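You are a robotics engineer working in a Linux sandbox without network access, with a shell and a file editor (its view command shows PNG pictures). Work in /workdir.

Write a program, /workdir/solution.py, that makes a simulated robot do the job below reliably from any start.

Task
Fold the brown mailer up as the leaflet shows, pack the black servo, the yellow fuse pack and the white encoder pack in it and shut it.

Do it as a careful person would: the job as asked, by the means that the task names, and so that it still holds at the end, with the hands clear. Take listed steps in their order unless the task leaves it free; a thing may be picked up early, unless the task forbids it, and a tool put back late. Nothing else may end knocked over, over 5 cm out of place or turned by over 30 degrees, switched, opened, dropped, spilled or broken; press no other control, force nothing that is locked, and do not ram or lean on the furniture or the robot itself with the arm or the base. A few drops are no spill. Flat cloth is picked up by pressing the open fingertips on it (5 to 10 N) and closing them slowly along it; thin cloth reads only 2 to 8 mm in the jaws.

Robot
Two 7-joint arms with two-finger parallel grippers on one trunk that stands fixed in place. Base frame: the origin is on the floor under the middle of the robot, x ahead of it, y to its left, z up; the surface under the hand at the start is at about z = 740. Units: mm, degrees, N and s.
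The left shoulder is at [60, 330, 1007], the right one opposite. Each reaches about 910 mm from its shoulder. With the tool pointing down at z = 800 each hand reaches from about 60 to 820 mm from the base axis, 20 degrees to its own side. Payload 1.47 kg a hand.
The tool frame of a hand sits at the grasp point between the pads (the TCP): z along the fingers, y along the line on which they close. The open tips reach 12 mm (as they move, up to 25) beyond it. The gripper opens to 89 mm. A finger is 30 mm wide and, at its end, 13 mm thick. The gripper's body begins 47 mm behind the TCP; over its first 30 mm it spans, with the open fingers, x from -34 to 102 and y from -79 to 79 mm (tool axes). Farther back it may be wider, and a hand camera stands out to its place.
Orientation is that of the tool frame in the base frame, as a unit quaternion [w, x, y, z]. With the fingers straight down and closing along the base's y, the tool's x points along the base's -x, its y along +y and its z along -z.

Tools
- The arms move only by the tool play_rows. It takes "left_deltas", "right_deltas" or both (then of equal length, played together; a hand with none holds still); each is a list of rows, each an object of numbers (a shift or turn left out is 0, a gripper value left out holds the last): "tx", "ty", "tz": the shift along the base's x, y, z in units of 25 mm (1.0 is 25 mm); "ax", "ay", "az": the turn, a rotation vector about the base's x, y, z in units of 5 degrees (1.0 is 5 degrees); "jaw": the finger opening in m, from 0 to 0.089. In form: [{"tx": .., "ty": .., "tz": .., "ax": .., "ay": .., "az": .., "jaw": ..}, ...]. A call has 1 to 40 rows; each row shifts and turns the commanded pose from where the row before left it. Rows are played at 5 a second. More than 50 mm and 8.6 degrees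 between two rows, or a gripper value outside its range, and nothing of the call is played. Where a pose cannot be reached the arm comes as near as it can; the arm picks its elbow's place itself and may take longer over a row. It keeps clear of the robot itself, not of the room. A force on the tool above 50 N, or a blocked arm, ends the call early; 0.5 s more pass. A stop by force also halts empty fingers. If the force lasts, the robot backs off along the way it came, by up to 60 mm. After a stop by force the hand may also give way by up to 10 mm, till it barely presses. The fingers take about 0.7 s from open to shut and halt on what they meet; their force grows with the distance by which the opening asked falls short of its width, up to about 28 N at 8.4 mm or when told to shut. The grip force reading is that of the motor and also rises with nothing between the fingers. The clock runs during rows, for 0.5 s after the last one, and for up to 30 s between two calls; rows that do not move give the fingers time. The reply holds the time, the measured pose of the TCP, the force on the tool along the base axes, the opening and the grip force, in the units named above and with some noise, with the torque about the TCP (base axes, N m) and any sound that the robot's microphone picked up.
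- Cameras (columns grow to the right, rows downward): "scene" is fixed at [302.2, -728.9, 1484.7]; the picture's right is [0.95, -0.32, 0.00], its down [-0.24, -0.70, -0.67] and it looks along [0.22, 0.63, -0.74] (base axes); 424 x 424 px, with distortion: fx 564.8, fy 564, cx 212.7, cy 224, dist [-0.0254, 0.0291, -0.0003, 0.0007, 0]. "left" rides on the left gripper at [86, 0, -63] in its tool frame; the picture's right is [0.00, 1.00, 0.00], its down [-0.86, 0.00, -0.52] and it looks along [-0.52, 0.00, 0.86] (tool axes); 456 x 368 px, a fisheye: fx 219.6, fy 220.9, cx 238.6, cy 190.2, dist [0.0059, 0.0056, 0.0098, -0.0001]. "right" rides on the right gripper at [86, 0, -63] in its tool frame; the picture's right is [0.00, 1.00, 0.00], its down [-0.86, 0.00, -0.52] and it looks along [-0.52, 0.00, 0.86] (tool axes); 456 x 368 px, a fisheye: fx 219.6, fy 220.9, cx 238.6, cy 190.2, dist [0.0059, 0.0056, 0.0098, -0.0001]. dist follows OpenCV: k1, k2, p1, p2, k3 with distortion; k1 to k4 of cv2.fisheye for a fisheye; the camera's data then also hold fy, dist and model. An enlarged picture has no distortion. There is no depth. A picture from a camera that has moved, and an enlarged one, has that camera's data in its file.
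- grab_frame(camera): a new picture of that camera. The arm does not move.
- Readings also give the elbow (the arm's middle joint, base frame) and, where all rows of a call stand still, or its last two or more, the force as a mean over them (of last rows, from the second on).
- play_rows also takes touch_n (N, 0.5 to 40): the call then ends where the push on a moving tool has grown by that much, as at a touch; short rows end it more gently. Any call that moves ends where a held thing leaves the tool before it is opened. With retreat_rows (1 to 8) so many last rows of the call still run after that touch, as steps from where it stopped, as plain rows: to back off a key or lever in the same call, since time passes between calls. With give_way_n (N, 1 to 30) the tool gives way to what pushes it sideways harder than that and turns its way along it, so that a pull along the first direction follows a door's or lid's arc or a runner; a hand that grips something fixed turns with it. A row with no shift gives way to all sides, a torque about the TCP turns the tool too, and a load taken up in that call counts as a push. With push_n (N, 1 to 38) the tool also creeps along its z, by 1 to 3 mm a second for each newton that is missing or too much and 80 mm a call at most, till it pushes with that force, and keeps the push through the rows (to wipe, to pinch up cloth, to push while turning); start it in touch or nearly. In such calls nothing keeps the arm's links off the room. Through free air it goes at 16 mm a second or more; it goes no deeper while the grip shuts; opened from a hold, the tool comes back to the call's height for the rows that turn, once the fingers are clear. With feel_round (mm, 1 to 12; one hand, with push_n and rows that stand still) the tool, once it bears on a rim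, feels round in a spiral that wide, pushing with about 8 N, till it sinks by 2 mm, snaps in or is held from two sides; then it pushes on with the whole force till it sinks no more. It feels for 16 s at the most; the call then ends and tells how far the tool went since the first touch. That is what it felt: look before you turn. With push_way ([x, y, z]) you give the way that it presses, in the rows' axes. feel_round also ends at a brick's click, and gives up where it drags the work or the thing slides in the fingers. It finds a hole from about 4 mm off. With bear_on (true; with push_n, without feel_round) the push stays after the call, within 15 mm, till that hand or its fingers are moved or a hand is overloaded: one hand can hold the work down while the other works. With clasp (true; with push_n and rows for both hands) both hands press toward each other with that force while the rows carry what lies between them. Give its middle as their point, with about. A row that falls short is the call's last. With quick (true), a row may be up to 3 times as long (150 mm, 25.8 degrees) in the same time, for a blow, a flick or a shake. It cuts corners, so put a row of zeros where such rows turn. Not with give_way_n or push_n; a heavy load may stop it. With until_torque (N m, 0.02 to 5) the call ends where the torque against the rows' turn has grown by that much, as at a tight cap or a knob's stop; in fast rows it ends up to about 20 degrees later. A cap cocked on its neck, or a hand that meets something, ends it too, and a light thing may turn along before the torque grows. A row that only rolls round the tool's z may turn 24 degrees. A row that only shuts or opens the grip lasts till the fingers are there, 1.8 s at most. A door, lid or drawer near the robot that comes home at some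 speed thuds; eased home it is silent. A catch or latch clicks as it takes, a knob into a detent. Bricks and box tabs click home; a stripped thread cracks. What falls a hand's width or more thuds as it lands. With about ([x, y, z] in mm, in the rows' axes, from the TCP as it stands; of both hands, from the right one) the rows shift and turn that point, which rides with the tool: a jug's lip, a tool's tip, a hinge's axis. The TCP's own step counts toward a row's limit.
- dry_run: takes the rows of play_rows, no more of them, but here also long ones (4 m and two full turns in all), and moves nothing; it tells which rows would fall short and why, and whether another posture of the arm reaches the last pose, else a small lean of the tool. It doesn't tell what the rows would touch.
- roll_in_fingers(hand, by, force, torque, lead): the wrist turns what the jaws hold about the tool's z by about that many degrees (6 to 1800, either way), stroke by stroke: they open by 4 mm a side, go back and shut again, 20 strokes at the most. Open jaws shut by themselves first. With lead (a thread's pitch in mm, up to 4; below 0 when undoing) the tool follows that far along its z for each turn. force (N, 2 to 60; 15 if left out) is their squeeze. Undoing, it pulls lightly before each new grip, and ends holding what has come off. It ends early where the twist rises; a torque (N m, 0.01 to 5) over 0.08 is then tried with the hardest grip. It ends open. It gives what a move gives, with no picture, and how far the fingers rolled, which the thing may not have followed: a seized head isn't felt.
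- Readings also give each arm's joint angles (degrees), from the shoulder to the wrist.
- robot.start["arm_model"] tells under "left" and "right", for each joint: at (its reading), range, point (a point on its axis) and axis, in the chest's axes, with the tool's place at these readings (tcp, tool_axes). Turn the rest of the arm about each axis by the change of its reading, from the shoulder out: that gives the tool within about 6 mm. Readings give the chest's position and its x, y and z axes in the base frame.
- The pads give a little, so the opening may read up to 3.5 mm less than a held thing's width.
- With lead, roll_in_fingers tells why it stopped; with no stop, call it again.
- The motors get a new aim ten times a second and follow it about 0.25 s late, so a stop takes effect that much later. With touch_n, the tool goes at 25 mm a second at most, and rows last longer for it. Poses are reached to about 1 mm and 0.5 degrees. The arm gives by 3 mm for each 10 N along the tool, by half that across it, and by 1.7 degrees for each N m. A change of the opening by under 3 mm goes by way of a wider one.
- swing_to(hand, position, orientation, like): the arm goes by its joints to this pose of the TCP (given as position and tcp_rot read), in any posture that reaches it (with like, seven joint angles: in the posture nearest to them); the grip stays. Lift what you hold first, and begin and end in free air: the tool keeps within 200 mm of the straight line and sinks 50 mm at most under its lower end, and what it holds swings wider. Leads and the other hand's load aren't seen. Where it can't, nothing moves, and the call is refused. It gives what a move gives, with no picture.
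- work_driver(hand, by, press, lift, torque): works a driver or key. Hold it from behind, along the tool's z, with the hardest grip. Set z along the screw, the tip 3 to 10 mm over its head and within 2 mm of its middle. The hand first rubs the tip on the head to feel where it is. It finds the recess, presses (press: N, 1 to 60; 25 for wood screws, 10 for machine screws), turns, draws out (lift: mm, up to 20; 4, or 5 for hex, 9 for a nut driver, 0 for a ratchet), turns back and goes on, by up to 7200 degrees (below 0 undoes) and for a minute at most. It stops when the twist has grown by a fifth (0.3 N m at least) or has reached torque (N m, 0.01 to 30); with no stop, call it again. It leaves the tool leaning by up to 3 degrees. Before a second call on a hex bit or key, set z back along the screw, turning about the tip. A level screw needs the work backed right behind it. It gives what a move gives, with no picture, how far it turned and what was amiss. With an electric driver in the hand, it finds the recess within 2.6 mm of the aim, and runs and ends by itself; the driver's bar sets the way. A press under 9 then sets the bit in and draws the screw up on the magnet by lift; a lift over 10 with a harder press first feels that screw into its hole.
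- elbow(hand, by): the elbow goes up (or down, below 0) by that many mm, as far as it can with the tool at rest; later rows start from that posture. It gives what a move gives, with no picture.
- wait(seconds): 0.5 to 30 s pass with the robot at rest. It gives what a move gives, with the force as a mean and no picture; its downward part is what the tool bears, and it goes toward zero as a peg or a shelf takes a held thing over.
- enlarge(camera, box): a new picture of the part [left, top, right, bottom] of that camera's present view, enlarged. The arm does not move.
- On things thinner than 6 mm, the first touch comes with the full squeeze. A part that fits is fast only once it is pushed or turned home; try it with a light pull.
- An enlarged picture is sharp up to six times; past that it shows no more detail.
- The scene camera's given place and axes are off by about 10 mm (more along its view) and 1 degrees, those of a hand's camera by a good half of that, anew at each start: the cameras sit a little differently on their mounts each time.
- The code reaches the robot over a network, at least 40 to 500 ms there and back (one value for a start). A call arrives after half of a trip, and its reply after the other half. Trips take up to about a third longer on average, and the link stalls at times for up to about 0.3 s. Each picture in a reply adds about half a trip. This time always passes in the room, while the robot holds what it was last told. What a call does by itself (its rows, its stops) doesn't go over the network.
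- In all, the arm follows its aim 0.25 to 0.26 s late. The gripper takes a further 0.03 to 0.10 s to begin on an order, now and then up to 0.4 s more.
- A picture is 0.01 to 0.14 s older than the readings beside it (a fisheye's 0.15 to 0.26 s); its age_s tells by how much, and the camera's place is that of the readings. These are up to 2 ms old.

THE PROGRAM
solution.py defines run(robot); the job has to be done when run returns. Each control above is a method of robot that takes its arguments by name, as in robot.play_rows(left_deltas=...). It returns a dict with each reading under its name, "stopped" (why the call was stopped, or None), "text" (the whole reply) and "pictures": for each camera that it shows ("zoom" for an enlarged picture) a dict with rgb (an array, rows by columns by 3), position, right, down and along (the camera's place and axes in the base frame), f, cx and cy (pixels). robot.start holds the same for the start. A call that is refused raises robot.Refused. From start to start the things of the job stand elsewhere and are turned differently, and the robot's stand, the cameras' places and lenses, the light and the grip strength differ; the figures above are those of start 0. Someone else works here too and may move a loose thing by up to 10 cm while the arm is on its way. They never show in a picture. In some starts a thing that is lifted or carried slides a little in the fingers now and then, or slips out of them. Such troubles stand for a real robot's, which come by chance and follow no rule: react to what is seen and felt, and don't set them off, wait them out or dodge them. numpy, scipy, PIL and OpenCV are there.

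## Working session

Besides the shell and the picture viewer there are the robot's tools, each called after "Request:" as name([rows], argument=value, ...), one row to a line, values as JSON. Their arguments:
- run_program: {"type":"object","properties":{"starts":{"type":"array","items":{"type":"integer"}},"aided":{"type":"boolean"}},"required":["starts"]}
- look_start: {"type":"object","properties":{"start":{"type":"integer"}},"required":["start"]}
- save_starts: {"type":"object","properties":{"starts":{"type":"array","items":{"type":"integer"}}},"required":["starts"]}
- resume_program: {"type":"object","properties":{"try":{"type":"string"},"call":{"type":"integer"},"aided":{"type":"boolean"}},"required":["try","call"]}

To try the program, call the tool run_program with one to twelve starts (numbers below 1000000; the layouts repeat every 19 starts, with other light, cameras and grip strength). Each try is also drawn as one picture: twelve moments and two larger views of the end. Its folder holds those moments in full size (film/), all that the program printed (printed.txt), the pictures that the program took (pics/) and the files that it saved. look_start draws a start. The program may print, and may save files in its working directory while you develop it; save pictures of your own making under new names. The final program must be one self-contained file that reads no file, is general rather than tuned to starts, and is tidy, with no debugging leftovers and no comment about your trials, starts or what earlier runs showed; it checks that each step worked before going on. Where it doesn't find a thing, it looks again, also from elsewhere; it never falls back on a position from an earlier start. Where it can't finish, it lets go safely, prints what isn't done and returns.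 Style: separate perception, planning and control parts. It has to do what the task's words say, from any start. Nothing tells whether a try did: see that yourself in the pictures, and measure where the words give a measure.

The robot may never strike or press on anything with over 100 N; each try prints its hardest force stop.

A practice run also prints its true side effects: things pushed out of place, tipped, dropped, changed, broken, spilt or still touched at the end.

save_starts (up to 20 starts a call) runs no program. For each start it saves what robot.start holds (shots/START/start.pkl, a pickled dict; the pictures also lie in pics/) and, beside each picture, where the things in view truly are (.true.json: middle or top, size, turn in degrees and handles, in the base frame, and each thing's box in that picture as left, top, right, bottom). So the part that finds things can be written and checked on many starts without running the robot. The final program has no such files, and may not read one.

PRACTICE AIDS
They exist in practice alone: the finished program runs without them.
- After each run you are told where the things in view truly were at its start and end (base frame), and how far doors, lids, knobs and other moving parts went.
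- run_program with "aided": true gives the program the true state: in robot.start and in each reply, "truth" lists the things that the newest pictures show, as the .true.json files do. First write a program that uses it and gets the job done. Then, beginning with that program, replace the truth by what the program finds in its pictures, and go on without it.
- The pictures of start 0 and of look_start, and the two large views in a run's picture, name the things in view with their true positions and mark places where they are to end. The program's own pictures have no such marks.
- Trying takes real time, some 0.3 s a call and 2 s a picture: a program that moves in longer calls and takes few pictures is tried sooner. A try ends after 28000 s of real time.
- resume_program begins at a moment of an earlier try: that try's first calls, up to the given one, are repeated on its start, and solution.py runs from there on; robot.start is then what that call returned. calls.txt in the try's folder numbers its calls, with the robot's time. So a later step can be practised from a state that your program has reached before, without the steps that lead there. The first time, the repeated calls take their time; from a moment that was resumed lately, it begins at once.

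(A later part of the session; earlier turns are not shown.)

```bash
cd /workdir && sed -n 1,330p src/50_job.py
```

```text
class Job:
    """Carries the job out step by step, and looks at the result of each."""

    ATTEMPTS = 4

    def __init__(self, robot):
        self.arms = Arms(robot)
        self.eyes = Eyes(robot, self.arms)
        self.box = self.places = None
        self.things, self.done = {}, set()
        self.pinching, self.picked_at = set(), {}

    def steps(self):
        """What is to be done, how, and how to tell that it is."""
        def at_least(angle, *creases):
            return lambda: all(self.box[crease] >= angle for crease in creases)

        def noted(what):
            return lambda: what in self.done

        steps = [("find the mailer and the things", self.survey, (), noted("survey")),
                 ("make room for the blank", self.make_room, (), noted("room")),
                 ("crease the back wall", self.crease_back, (), at_least(17, "back wall")),
                 ("raise the front wall", self.raise_front, (), at_least(75, "front wall")),
                 ("raise the back wall", self.raise_back, (), at_least(52, "back wall"))]
        steps += [(f"fold the {hand} ears in", self.fold_ears, (hand,),
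                   at_least(72, f"{hand} front ear", f"{hand} back ear")) for hand in HANDS[::-1]]
        steps += [(f"roll the {hand} side in", self.roll_side, (hand,), noted(hand)) for hand in HANDS]
        steps += [(f"pack the {name}", self.pack, (name,), noted(name)) for name in SLOTS]
        steps += [(f"fold the {hand} lid wing in", self.fold_wing, (hand,),
                   at_least(80, f"{hand} lid wing")) for hand in HANDS]
        return steps + [("bend the tuck flap", self.bend_tuck, (), at_least(30, "tuck flap")),
                        ("shut the lid", self.shut, (), noted("shut"))]

    def carry_out(self):
        steps = self.steps()
        for index, (what, action, arguments, is_done) in enumerate(steps):
            try:
                self.insist(what, action, arguments, is_done)
            except Unfinished as reason:
                self.let_go()
                print(f"Stopped: {reason}. Not done: " + "; ".join(step[0] for step in steps[index:]))
                return
        print("The mailer is folded, packed and shut.")

    def insist(self, what, action, arguments, is_done):
        for attempt in range(self.ATTEMPTS):
            try:
                if attempt and "survey" in self.done:
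                    self.take_stock()
                if not is_done():
                    action(*arguments, attempt)
            except (Setback, self.arms.robot.Refused) as reason:
                print(f"Setback while trying to {what}: {reason}")
                self.let_go()
                continue
            if is_done():
                return
            print(f"The attempt to {what} didn't take.")
        raise Unfinished(f"couldn't {what}")

    # ---- Moves in the mailer's frame

    def go(self, hand, *poses, **options):
        return self.arms.follow(hand, [self.box.to_base(pose) for pose in poses], **options)

    def clear_way(self, hand, pose):
        """Goals that take a hand to a base-frame pose, over the mailer if need be."""
        start = self.arms.aim[hand].opened(None)
        ways = [[pose]] + [[at_least_high(start, height), at_least_high(pose, height), pose]
                           for height in (170, 230, 290)]
        if self.box is None:
            return ways[0]
        return max(ways, key=lambda way: min(clearance(self.arms.route(hand, way), self.box), 20) // 4)

    def withdraw(self, hand, heading=30):
        """Takes a hand out to its side, where it turns and the arm is straightened."""
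        rest = rest_pose(hand, heading)
        old = max(self.arms.heading[hand], least_heading(hand, rest.p) + 5)
        self.arms.travel({hand: self.clear_way(hand, rest_pose(hand, old))})
        self.arms.swing(hand, rest)

    def bring(self, poses):
        """Brings hands to base-frame poses in free air."""
        for hand, pose in poses.items():
            heading = wound(hand, pose)
            if (abs(heading - self.arms.heading[hand]) > 75 or self.arms.is_twisted(hand)
                    and np.linalg.norm(pose.p - self.arms.aim[hand].p) > 60):
                self.withdraw(hand, max(heading, 30))
        self.arms.travel({hand: self.clear_way(hand, pose) for hand, pose in poses.items()})

    def come(self, poses):
        self.bring({hand: self.box.to_base(pose) for hand, pose in poses.items()})

    def look(self, *loose):
        self.box = self.eyes.track(self.box, loose)

    def take_stock(self):
        """Looks at the mailer afresh, from high above."""
        self.bring({hand: overview_pose(hand, self.box["x"] - 110) for hand in HANDS})
        self.look("rocked", "back wall", "front wall")

    def approach(self, plan, *loose, leeway=15, move=None):
        """Brings hands to the poses that the plan gives, until the mailer is seen to stay put."""
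        for _ in range(3):
            before = self.box
            (move or self.come)(plan())
            self.look(*loose)
            if self.box.near(before, leeway, leeway / 2):
                return
        raise Setback("the mailer doesn't stay where it was seen")

    def expect(self, changes):
        self.box = self.box.but(changes)

    def press(self, hand, pose, newtons):
        self.arms.touch_down(hand, self.box.to_base(pose))
        self.arms.bear_down(hand, newtons)
        self.expect({"rocked": 0})

    def lift_off(self, hand, height):
        self.arms.set_aim(hand, self.arms.pose(hand))
        self.arms.shift(hand, 0, 0, height)

    def pinch(self, hand, pose, gap, thickness=CARD):
        self.go(hand, pose.opened(gap), step=18)
        self.pinching.add(hand)
        self.arms.grip(hand, 0, still=2)
        if self.arms.width(hand) > thickness + 3:
            raise Setback(f"the {hand} hand holds more than it should")

    def release(self, hand, distance=80, gap=35):
        self.arms.set_aim(hand, self.arms.pose(hand))
        self.arms.grip(hand, gap)
        self.pinching.discard(hand)
        self.arms.follow(hand, [self.arms.aim[hand].backed(distance)])

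    def slide_to(self, hand, place):
        """Slides the box, by the wall that the hand holds, to the given place."""
        goal = self.box.but({key: place[key] for key in ("x", "y", "yaw")})
        held = self.arms.aim[hand].turned(goal.axes @ self.box.axes.T, self.box.origin)
        self.arms.follow(hand, [held.moved(goal.origin - self.box.origin).opened(None)],
                         step=12, degrees=3)
        self.box = goal

    def let_go(self):
        """Puts back what is carried, opens what is pinched and takes both hands clear."""
        for hand in HANDS:
            try:
                self.arms.set_aim(hand, self.arms.pose(hand))
                if hand in self.picked_at:
                    self.put_back(hand)
                elif hand in self.pinching:
                    self.release(hand, 70, self.arms.width(hand) + 20)
                elif self.arms.aim[hand].p[2] < TABLE_Z + 260:
                    self.arms.follow(hand, [self.arms.aim[hand].backed(70).opened(None)], step=20)
                self.arms.shift(hand, 0, 0, 30)
            except (Setback, self.arms.robot.Refused) as reason:
                print(f"The {hand} hand isn't clear: {reason}")

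    # ---- Finding things and making room

    def survey(self, attempt):
        for hand in HANDS:
            self.arms.swing(hand, rest_pose(hand))
        self.bring({hand: overview_pose(hand, 400 + 50 * attempt) for hand in HANDS})
        views = self.eyes.views(HANDS)
        self.box = self.eyes.find_blank(views)
        for hand in HANDS[::-1]:
            self.arms.travel({OTHER[hand]: [rest_pose(OTHER[hand])], hand: [survey_pose(hand, self.box)]})
            views += self.eyes.views([hand])
        self.box = self.eyes.calibrate(views, self.box)
        for name in BODIES:
            self.things[name] = (self.eyes.find_thing(name, views, self.box)
                                 or self.search_table(name, self.box.origin))
        self.done.add("survey")

    def make_room(self, attempt):
        def blocking():
            return [name for name, thing in self.things.items() if in_the_way(thing.x, thing.y, self.places.swept)]

        self.places = choose_places(self.box, self.eyes.table, self.things.values())
        for name in blocking()[::-1 if attempt % 2 else 1]:
            self.park(name)
        if not blocking():
            self.done.add("room")

    def drag_to_edge(self):
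        """Drags the blank under the fingertips of both hands, which slip on it by a few mm."""
        place = self.places.at_edge

        def pose(hand, share, height=0):
            return drag_pose(hand, self.box.toward(place, share)).moved(0, 0, height)

        for _ in range(7):
            self.approach(lambda: {hand: pose(hand, 0, 140) for hand in HANDS}, "rocked",
                          leeway=30, move=self.bring)
            if self.box.near(place, 5, 3, sideways=15):
                return
            length = max(np.linalg.norm(pose(hand, 1).p - pose(hand, 0).p) for hand in HANDS)
            slip = min(0.5, 0.08 + 3 / length)
            self.arms.travel({hand: [pose(hand, -slip, 45)] for hand in HANDS})
            for hand in HANDS:
                self.arms.touch_down(hand, pose(hand, -slip))
            touch = {hand: self.arms.aim[hand].p[2] - pose(hand, 0).p[2] for hand in HANDS}
            shares = [-slip, *np.linspace(-slip, 1 + slip, int(length / 9) + 3), 1 + slip]
            self.arms.play({hand: [pose(hand, share, touch[hand] - 8) for share in shares]
                            for hand in HANDS})
            self.arms.travel({hand: [pose(hand, 1 + slip, 35)] for hand in HANDS})
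            self.expect({**place, "rocked": 0})
        raise Setback("the blank doesn't follow the hands")

    def stand_by_at_edge(self, hold):
        """The blank overhangs, the right hand is over the place where it will hold it."""
        def overhangs():
            return self.box.near(self.places.at_edge, 7, 5, sideways=25)

        for _ in range(3):
            if not overhangs():
                self.drag_to_edge()
            self.come({"left": watch_pose("left").moved(-30, 20, -30)})
            self.approach(lambda: {"right": hold.moved(0, 0, 90)}, "rocked")
            if overhangs():
                return
        raise Setback("the blank doesn't stay at the table's edge")

    # ---- Front and back wall

    def slip_under(self, hand, pose):
        self.come({hand: pose.moved(-5, 0, 0).backed(60)})
        self.go(hand, pose.moved(-5, 0, 0), pose.moved(-1, 0, 0), step=15)

    def crease_back(self, attempt):
        """Bends the back wall's crease a little, so that a finger will go under the lid."""
        self.stand_by_at_edge(back_wall_press("right"))
        self.press("right", back_wall_press("right"), 22)
        start, peak = lift_pose("left", 0), 72 + 5 * attempt
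        self.slip_under("left", start)
        self.go("left", *sweep(lambda a: lift_pose("left", a), 0, peak), step=20, still=3)
        self.go("left", *sweep(lambda a: lift_pose("left", a), peak, 35, peak, 25), step=30, still=3)
        self.go("left", lift_pose("left", 25).moved(-30, 0, 0), lift_pose("left", 25).moved(-40, 0, 90))
        self.lift_off("right", 90)
        self.expect({"back wall": 26})
        self.come({"left": watch_pose("left").moved(-30, 20, -30)})
        self.look("back wall", "rocked")

    def raise_front(self, attempt):
        hand = "left"
        self.stand_by_at_edge(base_press("right"))
        self.press("right", base_press("right"), 17)

        def pose(angle):
            return front_wall_pose(hand, self.box, angle)

        first, peak = max(0, self.box["front wall"] - 18), 153
        self.slip_under(hand, pose(first))
        self.go(hand, *sweep(pose, first, 130), step=15)
        self.go(hand, *sweep(pose, 130, peak), step=2.5, still=3)
        self.arms.wait(5 + 3 * attempt)
        self.go(hand, *sweep(pose, peak, 66), step=15)
        self.go(hand, pose(66).moved(-20, 0, 80))
        self.lift_off("right", 90)
        self.expect({"front wall": 86, "left front ear": -12, "right front ear": -12})
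        self.come({hand: watch_pose(hand)})
        self.look("front wall", "rocked")

    def hold_front(self, hand):
        self.pinch(hand, front_pinch(hand, self.box), 40)
        self.expect({"front wall": 88, "rocked": 0})
        self.go(hand, front_pinch(hand, self.box).moved(0, 0, -1), step=15, still=2)

    def raise_back(self, attempt):
        hand, hold = "right", flap_press("left")

        def pose(angle):
            return back_wall_pose(hand, self.box, angle)

        def first():
            return self.box["back wall"] - 8

        if not self.box.near(self.places.at_back, 25, 8):
            self.withdraw(hand, 270)
            self.approach(lambda: {"left": front_pinch("left", self.box).backed(75).opened(40)}, "rocked")
            self.hold_front("left")
            self.slide_to("left", self.places.at_back)
            self.release("left")
        self.approach(lambda: {"left": hold.moved(0, 0, 130),
                               hand: pose(first()).backed(60).moved(0, 0, 50)}, "back wall", "rocked")
        self.press("left", hold, 16)
        self.go(hand, pose(first()).backed(60), pose(first()))
        self.go(hand, *sweep(pose, first(), 90), step=25, still=2)
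        self.go(hand, *sweep(pose, 90, 136 + 3 * attempt), step=25, still=20)
        self.go(hand, *sweep(pose, 136, 62), step=30)
        self.go(hand, pose(62).backed(70))
        self.lift_off("left", 110)
        self.expect({"back wall": 69})
        self.withdraw(hand, 270)
        self.look("back wall")

    # ---- Ears and sides

    def fold_ears(self, hand, attempt):
        holder, s = OTHER[hand], SIDE[hand]

        def stand_off():
            return ear_pose(hand, self.box, "back", 0).moved(14, 85 * s, 105)

        self.approach(lambda: {holder: front_pinch(holder, self.box).backed(75).opened(40),
                               hand: stand_off()}, "back wall")
        self.hold_front(holder)
        if not self.box.near(self.places.at_work, 20, 6):
            self.withdraw(hand, 90)
            self.slide_to(holder, self.places.at_work)
        self.approach(lambda: {hand: stand_off()}, "back wall")
        for end, toward_edge in (("back", 14), ("front", -14)):
            name = f"{hand} {end} ear"
            if self.box[name] >= 72:
                continue

            def pose(angle):
                return ear_pose(hand, self.box, end, angle)

            first = max(0, self.box[name] - 15)
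            start = pose(first).moved(toward_edge, 0, 0)
            self.go(hand, start.moved(0, 55 * s, 45) if end == "back" else start.moved(0, 0, 60), step=25)
            self.go(hand, start, step=18)
            self.go(hand, *sweep(pose, first, 168 if end == "back" else 165), step=12, still=15)
            self.go(hand, *sweep(pose, 165, 70), step=15)
```

```bash
cd /workdir && sed -n 330,620p src/50_job.py
```

```text
            self.go(hand, *sweep(pose, 165, 70), step=15)
            self.go(hand, pose(70).moved(-15 if end == "back" else 0, 30 * s, 65), step=25)
            self.expect({name: 92})
        self.release(holder)
        self.expect({"front wall": 86})
        self.come({hand: stand_off()})
        self.look(f"{hand} front ear", f"{hand} back ear", "back wall")

    def hold_lid(self, holder):
        self.pinch(holder, lid_pinch(holder, self.box), 50)

    def roll_side(self, hand, attempt):
        holder, s = OTHER[hand], SIDE[hand]

        def flap(angle):
            return flap_pose(hand, self.box, angle)

        def stand_off():
            return flap(19).backed(130).moved(0, 18 * s, 0)

        self.approach(lambda: {holder: lid_pinch(holder, self.box).backed(90).opened(50),
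                               hand: stand_off()}, "back wall")
        self.hold_lid(holder)
        self.go(holder, *sweep(lambda a: lid_pinch(holder, self.box.but({"back wall": a})),
                               self.box["back wall"], 89), step=12, still=3)
        self.expect({"back wall": 89})
        self.look()
        level = self.arms.aim[holder]
        far_edge = self.box.origin + self.box.axes @ Y * -88 * s

        def tilt(*angles):
            self.arms.follow(holder, [level.turned(turn(self.box.axes @ X * s, angle), far_edge)
                                      for angle in angles], still=2)

        tilt(4.5, 9)
        self.go(hand, flap(19).moved(0, 18 * s, 0).backed(90), flap(19).moved(0, 8 * s, 0))
        self.go(hand, flap(31), step=8, still=1)
        tilt(4.5, 0)
        self.go(hand, *sweep(flap, 31, 90), step=15, still=2)
        self.go(hand, roll_pose(hand, self.box, -15), step=8)
        self.go(hand, *sweep(lambda a: roll_pose(hand, self.box, a), -15, 85), step=10, still=2)
        self.arms.clicks = 0
        *closing, shut = straddle_poses(hand)
        for pose, step in zip(closing, (6, 6, 4, 4, 4)):
            self.go(hand, pose, step=step)
        self.go(hand, shut.opened(0), still=3)
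        self.arms.grip(hand, 30)
        self.arms.shift(hand, 0, 0, 70)
        top = wall_top_press(hand)
        self.go(hand, top.moved(0, 0, 10), still=2)
        self.go(hand, top.moved(0, 0, -12), step=2, touch_n=14)
        self.lift_off(hand, 70)
        self.release(holder, 90, 50)
        self.expect({f"{hand} outer wall": 89.5, f"{hand} wall top": 86, f"{hand} inner wall": 93.5,
                     f"{hand} front ear": 89.5, f"{hand} back ear": 89.5, "back wall": 86})
        self.come({hand: watch_pose(hand)})
        self.look(f"{hand} outer wall", "back wall")
        if self.arms.clicks and self.box[f"{hand} outer wall"] > 80:
            self.done.add(hand)

    # ---- Packing

    def hand_for(self, spot):
        return "left" if spot[1] > self.box["y"] else "right"

    def neighbours(self, name):
        return [thing for thing in self.things.values() if thing.name not in self.done | {name}]

    def lane(self, hand, pose):
        """A pose like the given one and level with it, but well to the side of the box."""
        u = self.box.from_base(pose.p)[0]
        point = self.box.origin + self.box.axes @ [min(u, 200), 270 * SIDE[hand], 150]
        more = max(0, least_heading(hand, point) + 5 - wound(hand, pose))
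        return Pose(point, turn(Z, more * SIDE[hand]) @ pose.R, None)

    def look_for(self, name, spot, height):
        """Looks at a spot of the table from above; gives the thing if it is to be seen there."""
        hand = self.hand_for(spot)
        pose = sighting_pose(hand, spot, height)
        self.bring({OTHER[hand]: rest_pose(OTHER[hand])})
        self.arms.travel({hand: self.clear_way(hand, self.lane(hand, self.arms.aim[hand]))})
        if self.arms.is_twisted(hand):
            self.withdraw(hand)
        self.arms.travel({hand: [self.lane(hand, pose)]})
        self.arms.travel({hand: self.clear_way(hand, pose)})
        return self.eyes.find_thing(name, self.eyes.views([hand]), self.box)

    def search_table(self, name, last_seen):
        for spot in sorted(search_spots(self.box, self.eyes.table), key=lambda s: np.linalg.norm(s - last_seen)):
            thing = self.look_for(name, spot, 210)
            if thing:
                return thing
        raise Setback(f"the {name} isn't to be seen")

    def sight(self, name):
        """Looks at a thing from close above, and tells which hand is to take it."""
        for _ in range(4):
            spot = self.things[name].foot
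            thing = self.look_for(name, spot, 150)
            self.things[name] = thing or self.search_table(name, spot)
            if thing and np.linalg.norm(thing.foot - spot) < 60:
                return self.hand_for(spot)
        raise Setback(f"the {name} doesn't stay where it was seen")

    def pick(self, hand, name, choices):
        """Takes the thing with the first of the grasps that is free and in reach, if any is."""
        for _ in range(4):
            thing = self.things[name]
            for grasp in sorted(choices(thing), key=lambda g: wound(hand, g.pose) > 200):
                pose = grasp.pose.opened(min(grasp.width + 24, 85))
                way = [pose.backed(75), pose]
                if (0 < wound(hand, way[0]) - least_heading(hand, way[0].p) < 330
                        and clearance(self.arms.route(hand, way), self.box, self.neighbours(name)) > 6
                        and self.arms.reaches(hand, way)):
                    break
            else:
                return None
            self.arms.travel({hand: way[:1]})
            seen = self.eyes.find_thing(name, self.eyes.views([hand]), self.box)
            if seen is None:
                raise Setback(f"the {name} is no longer where it was seen")
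            self.things[name] = seen
            if (np.linalg.norm(seen.foot - thing.foot) < 12 and abs(wrap(seen.yaw - thing.yaw, 180)) < 9
                    and seen.size == thing.size):
                break
        else:
            raise Setback(f"the {name} doesn't stay where it was seen")
        pose = pose.moved(seen.foot - thing.foot)
        self.arms.follow(hand, [pose.backed(45)])
        if self.arms.follow(hand, [pose], step=5, touch_n=6):
            raise Setback(f"a finger met something beside the {name}")
        self.picked_at[hand] = pose
        self.arms.grip(hand, 0, still=2)
        self.check_held(hand, name, grasp)
        return grasp

    def check_held(self, hand, name, grasp):
        if not grasp.width - 9 < self.arms.width(hand) < grasp.width + 7:
            raise Setback(f"the {name} isn't in the fingers")

    def lower(self, hand, pose):
        """Lowers what a hand carries until it rests, and lets go of it."""
        pose = pose.opened(None)
        self.arms.follow(hand, [pose.backed(4), pose.moved(0, 0, -3)], step=5, touch_n=3, carrying=True)
        if self.arms.aim[hand].p[2] > pose.p[2] + 30:
            raise Setback("what the hand carries has met something too soon")
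        self.arms.grip(hand, self.arms.width(hand) + 9)
        del self.picked_at[hand]
        self.arms.follow(hand, [self.arms.aim[hand].backed(95)], step=20)

    def carry(self, hand, name, grasp, way, pose):
        self.arms.shift(hand, 0, 0, 85, step=20, carrying=True)
        self.arms.travel({hand: [goal.opened(None) for goal in way + [pose.backed(85)]]}, carrying=True)
        self.check_held(hand, name, grasp)
        self.lower(hand, pose)

    def put_back(self, hand):
        """Returns what a hand carries to where it was taken from."""
        pose = self.picked_at[hand].opened(None)
        if self.arms.width(hand) < 10:
            del self.picked_at[hand]
            self.arms.follow(hand, [self.arms.aim[hand].backed(70).opened(None)], step=20)
            return
        if np.linalg.norm(self.arms.aim[hand].p - pose.p) > 20:
            self.arms.follow(hand, [self.arms.aim[hand].backed(50).opened(None)], step=20)
            self.arms.travel({hand: self.clear_way(hand, pose.backed(70))})
        self.lower(hand, pose)

    def park(self, name):
        """Puts a thing at a free and handy place on the table."""
        hand = self.sight(name)
        spots = parking_spots(hand, self.things[name], self.neighbours(name), self.places, self.eyes.table)
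        if not spots:
            raise Setback(f"there is no free place for the {name}")
        ways = (False,) if name == "black servo" else (False, True)
        grasp = self.pick(hand, name, lambda thing: [
            grasp for leans in ((0,), (18, -18)) for lengthwise in ways
            for grasp in grasps(hand, thing, lengthwise, leans)])
        if grasp is None:
            raise Setback(f"the {name} can't be reached")
        lengthwise = grasp.width == self.things[name].size[0]
        R = hand_axes(hand, 30 if lengthwise == SLOTS[name].lengthwise else 120, -grasp.lean)
        self.carry(hand, name, grasp, [], tips_at([*spots[0], TABLE_Z + grasp.height], R, grasp.width))
        self.things[name] = (self.eyes.find_thing(name, self.eyes.views([hand]), self.box)
                             or self.search_table(name, np.append(spots[0], TABLE_Z)))

    def look_in(self, hand, name):
        self.come({hand: watch_pose(hand)})
        self.look()
        if self.eyes.is_packed(name, self.box):
            self.done.add(name)

    def pack(self, name, attempt):
        slot = SLOTS[name]
        if attempt:
            self.look_in("left", name)
            if name in self.done:
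                return
            for other in self.neighbours(name):
                if np.linalg.norm(other.foot - self.things[name].foot) < 85:
                    self.park(other.name)
        for _ in range(2):
            hand = self.sight(name)
            grasp = self.pick(hand, name, lambda thing: grasps(
                hand, thing, slot.lengthwise, (slot.lean, slot.lean + 10)))
            if grasp is not None:
                break
            self.park(name)
        else:
            raise Setback(f"the {name} can't be reached")
        pose = self.box.to_base(slot_pose(hand, slot, grasp))
        way = [self.lane(hand, self.arms.aim[hand]), self.lane(hand, pose.backed(85))]
        self.carry(hand, name, grasp, way, pose)
        self.look_in(hand, name)

    # ---- The lid

    def fold_wing(self, hand, attempt):
        holder, name = OTHER[hand], f"{hand} lid wing"

        def pose(angle):
            return wing_pose(hand, self.box, angle)

        def start():
            return pose(max(0, self.box[name] - 15)).moved(16, 0, 0)

        self.approach(lambda: {holder: lid_pinch(holder, self.box).backed(90).opened(50),
                               hand: start().backed(80)}, "back wall")
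        self.hold_lid(holder)
        self.look()
        self.go(hand, start(), step=20)
        self.go(hand, *sweep(pose, max(0, self.box[name] - 15), 165), step=12, still=15)
        self.go(hand, *sweep(pose, 165, 70), step=15)
        self.go(hand, pose(70).backed(70))
        self.release(holder, 90, 50)
        self.expect({name: 92})
        self.look(name)

    def bend_tuck(self, attempt):
        hand, holder = "right", "left"
        self.approach(lambda: {holder: side_pinch(holder, self.box).backed(70).opened(32),
                               hand: tuck_pinch(hand, self.box).backed(90).opened(40)}, "back wall")
        self.pinch(holder, side_pinch(holder, self.box), 32, 10)
        self.arms.shift(holder, 0, 0, -1)
        self.look()
        self.pinch(hand, tuck_pinch(hand, self.box), 40)
        rest = self.box["lid"]

        def pose(angle):
            return tuck_pinch(hand, self.box.but({"lid": rest - 0.07 * angle, "tuck flap": angle}))

        self.go(hand, *sweep(pose, self.box["tuck flap"], 102 + 4 * attempt), step=15, still=12)
        self.go(hand, *sweep(pose, 102, 48), step=15, still=1)
        self.release(hand, 60)
        self.release(holder, 70, 32)
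        self.expect({"tuck flap": 47, "back wall": 84})
        self.withdraw(holder)
        self.look("tuck flap", "back wall")

    def shut(self, attempt):
        hand, holder = "right", "left"

        def backstop(gap):
            return backstop_pose(holder, self.box).moved(gap, 0, 0)

        self.approach(lambda: {holder: backstop(15).moved(0, 110, 70),
                               hand: bending_poses(hand, self.box)[0].moved(0, 0, 45)}, "lid", "tuck flap")
        self.go(holder, backstop(15).moved(0, 0, 20), backstop(10))
        self.go(holder, backstop(-1), step=4, still=1)
        bend, lower, press = (poses(hand, self.box) for poses in (bending_poses, lowering_poses, pressing_poses))
        self.go(hand, bend[0])
        self.go(hand, *bend[1:], step=8, still=1)
        self.go(hand, lower[0], still=2)
        self.go(hand, *lower[1:], step=8, still=1)
        self.go(holder, backstop(15), backstop(15).moved(0, 110, 70))
        self.go(hand, *press[:4], step=6, still=2)
        self.go(hand, *press[4:], step=3, still=2)
        self.arms.wait(3)
        self.lift_off(hand, 80)
        self.expect({"lid": 177 - self.box["back wall"], "tuck flap": 88})
        self.come({hand: watch_pose(hand), holder: watch_pose(holder)})
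        self.look("lid", "tuck flap")
        if self.box["lid"] + self.box["back wall"] > 172:
            self.done.add("shut")


def run(robot):
    Job(robot).carry_out()
```

```bash
cd /workdir && cat src/20_perception.py
```

```text
# =============================================================================================
# Perception
# =============================================================================================

def soft(values, middle, width):
    """-1 well under the middle, +1 well over it."""
    return np.clip((values - middle) / width, -1, 1)


def sample(image, pixels):
    pixels = pixels.astype(np.float32)
    return cv2.remap(image.astype(np.float32), pixels[..., 0], pixels[..., 1], cv2.INTER_LINEAR)


def fill(mask, pixels):
    return cv2.fillPoly(mask, [np.int32(pixels * 16)], 1, shift=4)


def climb(score, start, steps):
    """Pattern search for the highest score near a start."""
    best = np.array(start, float)
    top = score(best)
    for moves in (np.vstack([np.diag(steps), -np.diag(steps)]) / k for k in (1, 2, 4, 8)):
        for _ in range(12):
            value, k = max((score(best + move), k) for k, move in enumerate(moves))
            if value <= top:
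                break
            best, top = best + moves[k], value
    return top, tuple(best)


class Table(namedtuple("Table", "edge slope far left right")):
    """The table's top: the line of its front edge, and how far it is free."""

    def edge_at(self, y):
        return self.edge + self.slope * y

    @property
    def edge_yaw(self):
        return -np.degrees(np.arctan(self.slope))

    def holds(self, spots, margin=0):
        x, y = spots[..., 0], spots[..., 1]
        return ((x > self.edge_at(y) + margin) & (x < self.far - margin)
                & (y > self.right + margin) & (y < self.left - margin))


class View:
    """A hand camera's picture, and the place from which it was taken."""

    COARSE = 4
    FIELD = np.radians(60)

    def __init__(self, hand, picture, poses):
        self.hand, self.poses = hand, poses
        self.given_place = np.array(picture["position"], float)
        self.given_axes = np.column_stack([picture[key] for key in ("right", "down", "along")])
        self.focal = np.array([picture["f"], picture["fy"]])
        self.middle = np.array([picture["cx"], picture["cy"]])
        self.lens = [*picture["dist"][::-1], 1]
        red, self.light, blue = cv2.split(
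            cv2.GaussianBlur(picture["rgb"].astype(np.float32), (0, 0), 0.7) + 2)
        self.tints = np.log(red / self.light), np.log(self.light / blue)

    def mount(self, correction):
        self.place = self.given_place + self.given_axes @ correction[:3]
        self.axes = self.given_axes @ turn(correction[3:])

    def project(self, points):
        local = (points - self.place) @ self.axes
        across = np.maximum(np.hypot(local[..., 0], local[..., 1]), 1e-6)
        angle = np.minimum(np.arctan2(across, local[..., 2]), 1.9)
        stretch = angle * np.polyval(self.lens, angle ** 2) / across
        return local[..., :2] * stretch[..., None] * self.focal + self.middle

    def rays(self, pixels):
        flat = (pixels - self.middle) / self.focal
        across = np.maximum(np.linalg.norm(flat, axis=-1, keepdims=True), 1e-6)
        angles = np.linspace(0, 1.6, 80)
        angle = np.interp(across, angles * np.polyval(self.lens, angles ** 2), angles)
        return np.concatenate([flat / across * np.sin(angle), np.cos(angle)], -1) @ self.axes.T

    def on_level(self, pixels, height=0):
        """Where the pixels' rays meet the level at a height over the table."""
        rays = self.rays(pixels)
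        return self.place + rays * (TABLE_Z + height - self.place[2]) / np.minimum(rays[..., 2:], -1e-6)

    def hits_hand(self, rays, pose):
        low, high = hand_blocks(pose.jaw)
        start, ways = (self.place - pose.p) @ pose.R, (rays @ pose.R)[..., None, :] + 1e-9
        first, last = (low - 2 - start) / ways, (high + 2 - start) / ways
        enters, leaves = np.minimum(first, last).max(-1), np.maximum(first, last).min(-1)
        return ((enters < leaves) & (enters > 15)).any(-1)

    def prepare(self, correction, white, table):
        """Works out which pixels tell something, and how much each speaks for card."""
        def enlarged(mask):
            return cv2.resize(np.float32(mask), self.light.shape[::-1]) > 0.9

        self.mount(correction)
        rows, columns = np.array(self.light.shape) // self.COARSE
        pixels = (np.dstack(np.meshgrid(range(columns), range(rows))) + 0.5) * self.COARSE - 0.5
        rays = self.rays(pixels)
        hidden = np.any([self.hits_hand(rays, pose) for pose in self.poses.values()], axis=0)
        self.usable = enlarged((rays @ self.axes[:, 2] > np.cos(self.FIELD)) & ~hidden)
        self.central = enlarged(rays @ self.axes[:, 2] > cos(48))
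        self.on_table = enlarged(table.holds(self.on_level(pixels)) if table else np.zeros_like(hidden))
        self.red, self.yellow = self.tints[0] - white[0], self.tints[1] - white[1]
        card = soft(self.red - 0.1 * np.clip(self.yellow, 0, 0.6), 0.075, 0.05)
        card = np.where(self.on_table, card, np.minimum(0.4 * soft(-self.red, -0.35, 0.05), card))
        self.card = card * self.usable * ((self.yellow < 1) | (card < 0))
        self.coarse_card = cv2.resize(self.card, (columns, rows), interpolation=cv2.INTER_AREA)

    def coarse(self, pixels):
        return (pixels + 0.5) / self.COARSE - 0.5


# ---- Fitting the mailer's model to pictures

class Outlines:
    """Points of all panels, so that they can be placed and drawn in one go."""

    def __init__(self, points):
        self.points = np.vstack(points)
        self.panel = np.repeat(range(len(points)), list(map(len, points)))
        self.breaks = np.cumsum(list(map(len, points)))[:-1]

    def placed(self, box):
        R, t = map(np.array, zip(*box.placed().values()))
        return np.einsum("nij,nj->ni", R[self.panel], self.points) + t[self.panel]

    def drawn(self, pixels, shape):
        mask = np.zeros(shape, np.uint8)
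        for polygon in np.split(pixels, self.breaks):
            fill(mask, polygon)
        return mask


RIMS = Outlines([rim_points(panel.outline, 25) for panel in PANELS.values()])
EDGES = [Outlines([outline_points(panel.outline, 7)[0] + shift(outline_points(panel.outline, 7)[1])
                   for panel in PANELS.values()])
         for shift in (lambda n: -Z * CARD / 2, lambda n: Z * CARD / 2,
                       lambda n: np.cross(n, Z) - Z * CARD / 2)]


def cover(views, points):
    """How much of what looks like card the mailer covers, with its rims at these points."""
    return sum(float(view.coarse_card[RIMS.drawn(view.coarse(view.project(points)),
                                                 view.coarse_card.shape) > 0].sum()) for view in views)


class Silhouette:
    """Points of the mailer's outline in one view, each matched with a nearby edge of card."""

    def __init__(self, view, box, reach):
        self.view = view
        points = [edges.placed(box) for edges in EDGES]
        outer, inner, beside = map(view.project, points)
        normal = unit((beside - outer)[:, ::-1] * [1, -1] + 1e-9)
        index, normal = np.tile(np.arange(len(outer)), 2), np.vstack([normal, -normal])
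        face = ((inner - outer)[index] * normal).sum(1) > 0
        pixel = np.where(face[:, None], inner[index], outer[index])
        scale = np.hypot(1, view.focal[0] / np.linalg.norm(points[0] - view.place, axis=1))[index]

        def at(image, steps):
            return sample(image, pixel[:, None] + (normal * scale[:, None])[:, None]
                          * np.reshape(steps, (1, -1, 1)))

        covered = RIMS.drawn(view.project(RIMS.placed(box)), view.light.shape)
        keep = (at(covered, [1.5, 3]).max(1) < 0.5) & (at(view.usable, [-2, 3]).min(1) > 0.5)
        if not keep.any():
            keep[0] = True
        self.index, self.face = index[keep], face[keep]
        pixel, normal, scale = pixel[keep], normal[keep], scale[keep]
        steps = np.arange(-reach - 2, reach + 2.1, 0.5)
        red = at(np.clip(view.red, -0.1, 0.3), steps)
        means = sum(red[:, k:len(steps) - 3 + k] for k in range(4)) / 4
        drop = (means[:, :-5] - means[:, 5:]) * (at(view.usable, steps[8:]) > 0.5)
        merit = np.maximum(drop, 0) * np.exp(-(steps[4:-4] / reach) ** 2 / 2)
        peak = merit * (np.abs(steps[4:-4] - steps[4:-4][merit.argmax(1), None]) < 1.1)
        peak = np.maximum(peak - 0.7 * merit.max(1, keepdims=True), 0) + 1e-12
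        self.offset = peak @ steps[4:-4] / peak.sum(1)
        self.on_table = at(view.on_table, [3])[:, 0] > 0.5
        over_floor = ~self.on_table & (at(view.red, steps).max(1) > 0.35)
        self.weight = np.clip((drop.max(1) - 0.03) / 0.06, 0, 1) * ~over_floor
        self.target, self.gauge = pixel + normal * (self.offset * scale)[:, None], normal / scale[:, None]

    def misses(self, outer, inner):
        points = np.where(self.face[:, None], inner[self.index], outer[self.index])
        return ((self.view.project(points) - self.target) * self.gauge).sum(1)

    def tally(self):
        """How many points should show against the table, and how many of them do."""
        return self.on_table.sum(), (self.on_table & (self.weight > 0.4) & (np.abs(self.offset) < 1.8)).sum()


def refine(views, box, leeway, mounts=None):
    """Fits the values named in leeway, and the cameras' mounts if given, to the edges of card."""
    sigma = np.array([*leeway.values()] + ([6] * 3 + [0.7] * 3) * 2 * bool(mounts))
    change = np.zeros(len(sigma))

    def changed(by):
        if mounts:
            mounts.update(zip(HANDS, by[len(leeway):].reshape(2, 6)))
            for view in views:
                view.mount(mounts[view.hand])
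        return box.but({key: box[key] + float(value) for key, value in zip(leeway, by)})

    def misses(by):
        state = changed(by)
        faces = [edges.placed(state) for edges in EDGES[:2]]
        return np.concatenate([outline.misses(*faces) for outline in outlines])

    for reach in (10, 10, 7, 5, 4, 3):
        outlines = [Silhouette(view, changed(change), reach) for view in views]
        weight = np.concatenate([outline.weight for outline in outlines]) / 3
        miss, step = misses(change), np.zeros(len(sigma))
        slopes = np.column_stack([(misses(change + d) - miss) / 0.1 for d in np.eye(len(sigma)) * 0.1])
        for _ in range(5):
            weighted = slopes.T * weight / (1 + ((miss + slopes @ step) * 4 / reach) ** 2)
            step = -np.linalg.solve(weighted @ slopes + np.diag(sigma ** -2.0),
                                    weighted @ miss + change / sigma ** 2)
        change += step
    return changed(change)


def agreement(views, box):
    """The share of the mailer's outline that the pictures bear out."""
    due, found = np.sum([Silhouette(view, box, 4).tally() for view in views], axis=0)
    return found / (due + 5)


def search(views, box, reach, degrees):
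    """The few places around the given one at which the mailer covers most card."""
    rims = (RIMS.placed(box) - box.origin) @ box.axes

    def score(place):
        return cover(views, rims @ turn(Z, place[2]).T + [*place[:2], TABLE_Z])

    shifts = np.arange(-reach, reach + 1, 20)
    places = [(box["x"] + x, box["y"] + y, box["yaw"] + yaw) for x in shifts for y in shifts
              for yaw in range(-degrees, degrees + 1, 10)]
    found = sorted(climb(score, place, [10, 10, 5]) for place in sorted(places, key=score)[-8:])
    boxes = []
    for _, place in reversed(found):
        other = box.but(dict(zip(("x", "y", "yaw"), place)))
        if not any(other.near(known, 8, 4) for known in boxes):
            boxes.append(other)
    return boxes[:3]


def scan(views, box, creases):
    """Tries each of the creases through its range; a change has to be borne out clearly."""
    for crease in creases:
        angles = {"front wall": (0, 111), "back wall": (0, 101), "lid": (0, 111)}.get(crease, (-15, 121))
        choices = [box] + [box.but({crease: angle}) for angle in range(*angles, 5)]
        if crease == "rocked":
            choices = [box, box.but({crease: 1 - box[crease]})]
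        scores = [cover(views, RIMS.placed(choice)) - 0.25 * abs(choice[crease] - box[crease])
                  for choice in choices]
        if max(scores) > scores[0] + 6:
            box = choices[int(np.argmax(scores))]
    return box


# ---- The things to pack

class Evidence:
    """How much each pixel of a view speaks for one of the things."""

    def __init__(self, view, name, box):
        self.view, self.name = view, name
        self.scale = view.focal[0] / (view.place[2] - TABLE_Z)
        rims, raised = RIMS.placed(box), np.zeros(view.light.shape, np.uint8)
        for panel in np.split(rims, RIMS.breaks):
            if panel[:, 2].max() > TABLE_Z + 12:
                fill(raised, view.project(panel))
        self.open = view.usable & (cv2.dilate(raised, np.ones((5, 5))) == 0)
        self.ground = self.open & view.on_table
        self.shades = np.log(view.light), view.yellow
        light = view.light / self.shaped(view.light * self.ground + 1, cv2.MORPH_CLOSE, 75)
        label = np.maximum(soft(light, 0.6, 0.15), 0.7 * soft(view.red, 0.7, 0.2) - 0.3)
        self.label = np.minimum(label, soft(view.red - view.yellow, -0.6, 0.2)) * self.open
        self.body = self.colour(light) * self.open

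    def shaped(self, image, how, millimetres):
        size = int(millimetres * self.scale / 2) * 2 + 1
        return cv2.morphologyEx(image.astype(np.float32), how, np.ones((size, size), np.uint8))

    def colour(self, light):
        red, yellow = self.view.red, self.view.yellow
        if self.name == "black servo":
            return np.maximum(soft(-light, -0.45, 0.12), soft(red, 0.7, 0.2))
        lit = self.shaped(self.view.light, cv2.MORPH_CLOSE, 8)
        grey = self.ground & (red < 0.1) & (light > 0.55)
        bright = soft(lit / self.shaped(np.where(grey, lit, 999), cv2.MORPH_OPEN, 80), 1.17, 0.12)
        if self.name == "yellow fuse pack":
            body = np.minimum(soft(yellow - red, 0.35, 0.2), soft(red, 0, 0.04))
            body = np.where(red < 0.1, np.maximum(body, np.minimum(bright, 0)), body)
        else:
            body = np.minimum(bright, soft(-yellow, -0.2, 0.1))
        body = np.minimum(np.maximum(body, soft(-yellow, 0.2, 0.12)), soft(light, 0.15, 0.1))
        return self.shaped(body, cv2.MORPH_CLOSE, 9)

    def score(self, place, size):
        """How well a block of this size at this place matches the colours; about 1 at best."""
        def pixels(*sides):
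            return self.view.project(block_corners(place, *sides))

        def hull(margin):
            corners = [pixels(size[0] + margin, size[1] + margin, height) for height in (0, size[2])]
            return cv2.convexHull(np.float32(np.vstack(corners)))[:, 0]

        top, wide = pixels(*size), hull(12)
        low = np.clip(wide.min(0), 0, np.array(self.body.shape[::-1]) - 2).astype(int)
        high = np.clip(wide.max(0), low + 2, 2000).astype(int)
        body, label, shown = (image[low[1]:high[1] + 1, low[0]:high[0] + 1]
                              for image in (self.body, self.label, self.open))
        in_top, in_hull, in_wide, in_label = (fill(np.zeros(body.shape, np.uint8), polygon - low) > 0
                                              for polygon in (top, hull(0), wide, pixels(size[0], 8, size[2])))
        if self.name == "black servo" and size == BODIES[self.name]:
            body = np.where(in_label, 0.6 + label, np.where(in_top, np.maximum(body, -0.3), body))
        sides = 0.2 if self.name == "white encoder pack" else 1
        total = (body[in_top].sum() + sides * np.maximum(body[in_hull & ~in_top], -0.5).sum()
                 - np.maximum(body[in_wide & ~in_hull], 0).sum())
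        area = sides * cv2.contourArea(hull(0)) + (1 - sides) * cv2.contourArea(np.float32(top)) + 30
        return total / area * min(1, (in_wide & shown).sum() / cv2.contourArea(wide)) ** 2

    def outline(self, place, size):
        """How sharply the sides of the block's top stand out; 1 at best."""
        def along(margin):
            corners = block_corners(place, size[0] + margin, size[1] + margin, size[2])
            return self.view.project(np.linspace(corners, np.roll(corners, 1, axis=0), 12)[1:-1])

        inside, outside = along(-3), along(3)
        steps = sum(np.abs(sample(shade, inside) - sample(shade, outside)) for shade in self.shades)
        return float(np.tanh(steps / 0.4).mean())

    def printed(self, place, size):
        """How surely the block's top bears print or a label."""
        inner = self.view.project(block_corners(place, size[0] - 8, size[1] - 8, size[2]))
        shade = sample(self.shades[0], np.linspace(*np.linspace(inner[:2], inner[:1:-1], 15).swapaxes(0, 1), 15))
        return float(np.clip((shade - cv2.blur(shade, (5, 5))).std() / 0.04, 0, 1))

    def spots(self):
        """The few spots of the table where the thing's colours stand out most."""
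        def blurred(image, millimetres):
            return cv2.GaussianBlur(np.float32(image), (0, 0), millimetres * self.scale)

        body = np.where(self.ground, self.body, np.minimum(self.body, 0))
        peaks = (blurred(body, 5) - blurred(np.maximum(body, 0), 22) * 0.7) * self.view.central
        pixels = np.argwhere(body > 0)[:, ::-1]
        for _ in range(4):
            _, height, _, peak = cv2.minMaxLoc(peaks)
            if height < 0.05:
                return
            cv2.circle(peaks, peak, int(35 * self.scale), 0, -1)
            for _ in range(3):
                distances = np.linalg.norm(pixels - peak, axis=1)
                peak = pixels[distances < distances.min() + 32 * self.scale].mean(0)
            yield self.view.on_level(peak, 14)

    def matches(self, sizes):
        """Fits the thing to each of these spots."""
        for spot, size in itertools.product(self.spots(), sizes):
            def score(place):
                return self.score(place, size) + self.outline(place, size) * 0.7

            shifts = np.arange(-12, 13, 6)
            starts = sorted(itertools.product(spot[0] + shifts, spot[1] + shifts, range(0, 180, 15)), key=score)
            _, place = max(climb(score, start, [3, 3, 6]) for start in starts[-3:])
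            outline = self.outline(place, size)
            trust = max(self.printed(place, size), ramp(outline, [0.35, 0.62], [0, 0.9]))
            yield (min(self.score(place, size), 0.8) + outline / 2) * trust, Thing(self.name, *place, size)


def area_in_box(view, box, name):
    """How many square mm of the thing's colour show through the box's opening."""
    u, v = np.meshgrid(np.arange(-50, 51, 2.0), np.arange(-76, 77, 2.0))
    pixels = view.project(np.dstack([u, v, np.full_like(u, 21)]) @ box.axes.T + box.origin)
    eye = box.from_base(view.place)
    to_rim = 44 / (eye[2] - 21)
    shown = ((np.abs(u + (eye[0] - u) * to_rim) < 51) & (np.abs(v + (eye[1] - v) * to_rim) < 76)
             & (sample(view.usable, pixels) > 0.9))
    red, yellow, light = (sample(image, pixels) for image in (view.red, view.yellow, view.light))
    light /= np.percentile(view.light[view.usable], 60)

    def shaped(image, how, size):
        return cv2.morphologyEx(np.float32(image * shown), how, np.ones((size, size)))

    if name == "black servo":
        beside_sharp_edge = shaped(shaped(light, cv2.MORPH_DILATE, 3) > 1.5 * light, cv2.MORPH_DILATE, 13)
        found = beside_sharp_edge * (light < 0.25) * (shaped(light, cv2.MORPH_DILATE, 15) > 2.5 * light)
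    elif name == "yellow fuse pack":
        found = (yellow - red > 0.6) & (light > 0.35)
    else:
        white = (red < 0.13) & (yellow < 0.25) & (light > 0.4)
        found = shaped(shaped(white, cv2.MORPH_CLOSE, 3), cv2.MORPH_OPEN, 11)
    return 4 * (found * shown).sum()


class Eyes:
    """Takes pictures with the hand cameras and finds the table, the mailer and the things."""

    GROUND = np.dstack(np.meshgrid(np.arange(180, 1050, 3.0), np.arange(-750, 751, 3.0), indexing="ij")
                       + (np.full((290, 501), TABLE_Z),))

    def __init__(self, robot, arms):
        self.robot, self.arms = robot, arms
        self.mounts = {hand: np.zeros(6) for hand in HANDS}
        self.whites = {hand: np.zeros(2) for hand in HANDS}
        self.table = None

    def views(self, hands):
        poses = {hand: self.arms.pose(hand) for hand in HANDS}
        return self.prepared([View(hand, self.robot.grab_frame(camera=hand)["pictures"][hand], poses)
                              for hand in hands])

    def prepared(self, views):
        for view in views:
            view.prepare(self.mounts[view.hand], self.whites[view.hand], self.table)
        return views

    def from_above(self, views, image):
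        """A map of the table's level: the mean of what the views see there, or NaN."""
        pixels = [view.project(self.GROUND) for view in views]
        seen = [sample(view.usable, p) > 0.9 for view, p in zip(views, pixels)]
        total = sum(sample(image(view), p) * s for view, p, s in zip(views, pixels, seen))
        return np.where(sum(seen) > 0, total / np.maximum(sum(seen), 1), np.nan)

    def find_blank(self, views):
        """Takes the table's grey as white, then finds the flat blank as the largest piece of card."""
        ahead = (np.abs(self.GROUND[..., 0] - 570) < 120) & (np.abs(self.GROUND[..., 1]) < 450)
        for view in views:
            self.whites[view.hand] = [np.nanpercentile(self.from_above([view], lambda v: v.tints[k])[ahead], 30)
                                      for k in range(2)]
        self.table = None
        card = self.from_above(self.prepared(views), lambda view: view.card) > 0.2
        count, _, stats, middles = cv2.connectedComponentsWithStats(cv2.erode(np.uint8(card), np.ones((9, 9))))
        if count < 2:
            raise Setback("the blank isn't to be seen")
        column, row = middles[1 + stats[1:, cv2.CC_STAT_AREA].argmax()].astype(int)
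        x, y, _ = self.GROUND[row, column]
        box = search(views, Mailer(x=x - 45, y=y, yaw=0), 80, 70)[0]
        return refine(views, box, {"x": 20, "y": 20, "yaw": 10})

    def calibrate(self, views, box):
        """Finds how the cameras sit, from the blank as seen with the hands turned two ways."""
        for _ in range(2):
            box = refine(views, box, {"x": 20, "y": 20, "yaw": 10}, self.mounts)
        self.table = self.find_table(self.prepared(views), box)
        if min(agreement([view], box) for view in self.prepared(views)) < 0.6:
            raise Setback("the pictures of the blank don't agree")
        return box

    def find_table(self, views, box):
        def grey(view):
            return np.minimum(soft(-np.abs(view.red), -0.11, 0.04), soft(-view.yellow, -0.4, 0.1))

        def bound(profile, start, way, least):
            profile = median_filter(profile, 51, mode="nearest")[start::way]
            return start + way * np.append(np.flatnonzero(profile < least), len(profile) - 1)[0]

        xs, ys = self.GROUND[:, 0, 0], self.GROUND[0, :, 1]
        blank = RIMS.drawn((RIMS.placed(box)[:, 1::-1] - [ys[0], xs[0]]) / 3, self.GROUND.shape[:2])
        free = cv2.dilate(blank, np.ones((7, 7))) == 0
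        over = np.where(free, self.from_above([view for view in views if view.place[2] < 1030], grey), np.nan)
        rise = np.nan_to_num(np.roll(over, -2, axis=0) - np.roll(over, 2, axis=0))
        rise[xs > box["x"]] = 0

        def along_edge(line):
            rows = (line[0] + ys * tan(line[1]) - xs[0]) / 3
            return float(sample(rise, np.dstack([np.arange(len(ys)), rows])).sum())

        lines = itertools.product(np.arange(xs[0], box["x"], 3), range(-6, 7))
        strength, (edge, angle) = climb(along_edge, max(lines, key=along_edge), [2, 0.5])
        if strength < 60:
            raise Setback("the table's edge isn't to be seen")
        top = np.where(free, self.from_above(views, grey), np.nan)
        seen, row = ~np.isnan(top), int((box["x"] - xs[0]) / 3)
        band, strip = (xs > edge + 30) & (xs < edge + 330), np.abs(ys) < 150
        across = (np.nansum(top[band], axis=0) + 10) / (seen[band].sum(0) + 10)
        ahead = (np.nansum(top[:, strip], axis=1) + 25) / (seen[:, strip].sum(1) + 25)
        sides = [ys[bound(across, len(ys) // 2, way, 0.1)] for way in (1, -1)]
        return Table(edge, tan(angle), xs[bound(ahead, row + 80, 1, 0.7)] - 50, *sides)

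    def track(self, box, loose):
        """The mailer's state now, given what is expected and which creases may be far from it."""
        def fitted(start):
            start = scan(views, start, loose * min(len(loose), 2))
            leeway = {"x": 10, "y": 10, "yaw": 5}
            leeway.update({crease: 1.5 for crease in SPRINGY if start[crease]})
            leeway.update({crease: 8 for crease in loose if crease != "rocked"})
            found = refine(views, start, leeway)
            return agreement(views, found), found

        views = self.views(HANDS)
        share, found = fitted(box)
        if share < 0.75:
            starts = [box]
            if "rocked" in loose and box["back wall"] > 0:
                starts.append(box.but({"rocked": 1 - box["rocked"]}))
            fits = [fitted(other) for start in starts for other in search(views, start, 120, 30)]
            share, found = max([(share + 0.05, found)] + fits, key=lambda fit: fit[0])
        if share < 0.5:
            raise Setback("the mailer isn't to be made out")
        return found.but({crease: box[crease] for crease in SMALL_FLAPS if crease not in loose})

    def find_thing(self, name, views, box):
        """The thing on the table, as the nearest view that shows it well has it, or None."""
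        a, b, c = BODIES[name]
        matches, evidence = [], [Evidence(view, name, box) for view in views]
        for sizes, doubt in (([(a, b, c)], 0), ([(a, c, b), (b, c, a)], 0.15)):
            matches += [(merit - doubt - np.linalg.norm(thing.foot - seen.view.place) / 1000, thing)
                        for seen in evidence for merit, thing in seen.matches(sizes)
                        if merit - doubt > (0.88 if name == "black servo" else 0.58)]
            if matches and (len(views) > 1 or max(matches)[0] > 0.85):
                break
        return max(matches)[1] if matches else None

    def is_packed(self, name, box):
        return max(area_in_box(view, box, name) for view in self.views(HANDS)) > 500
```

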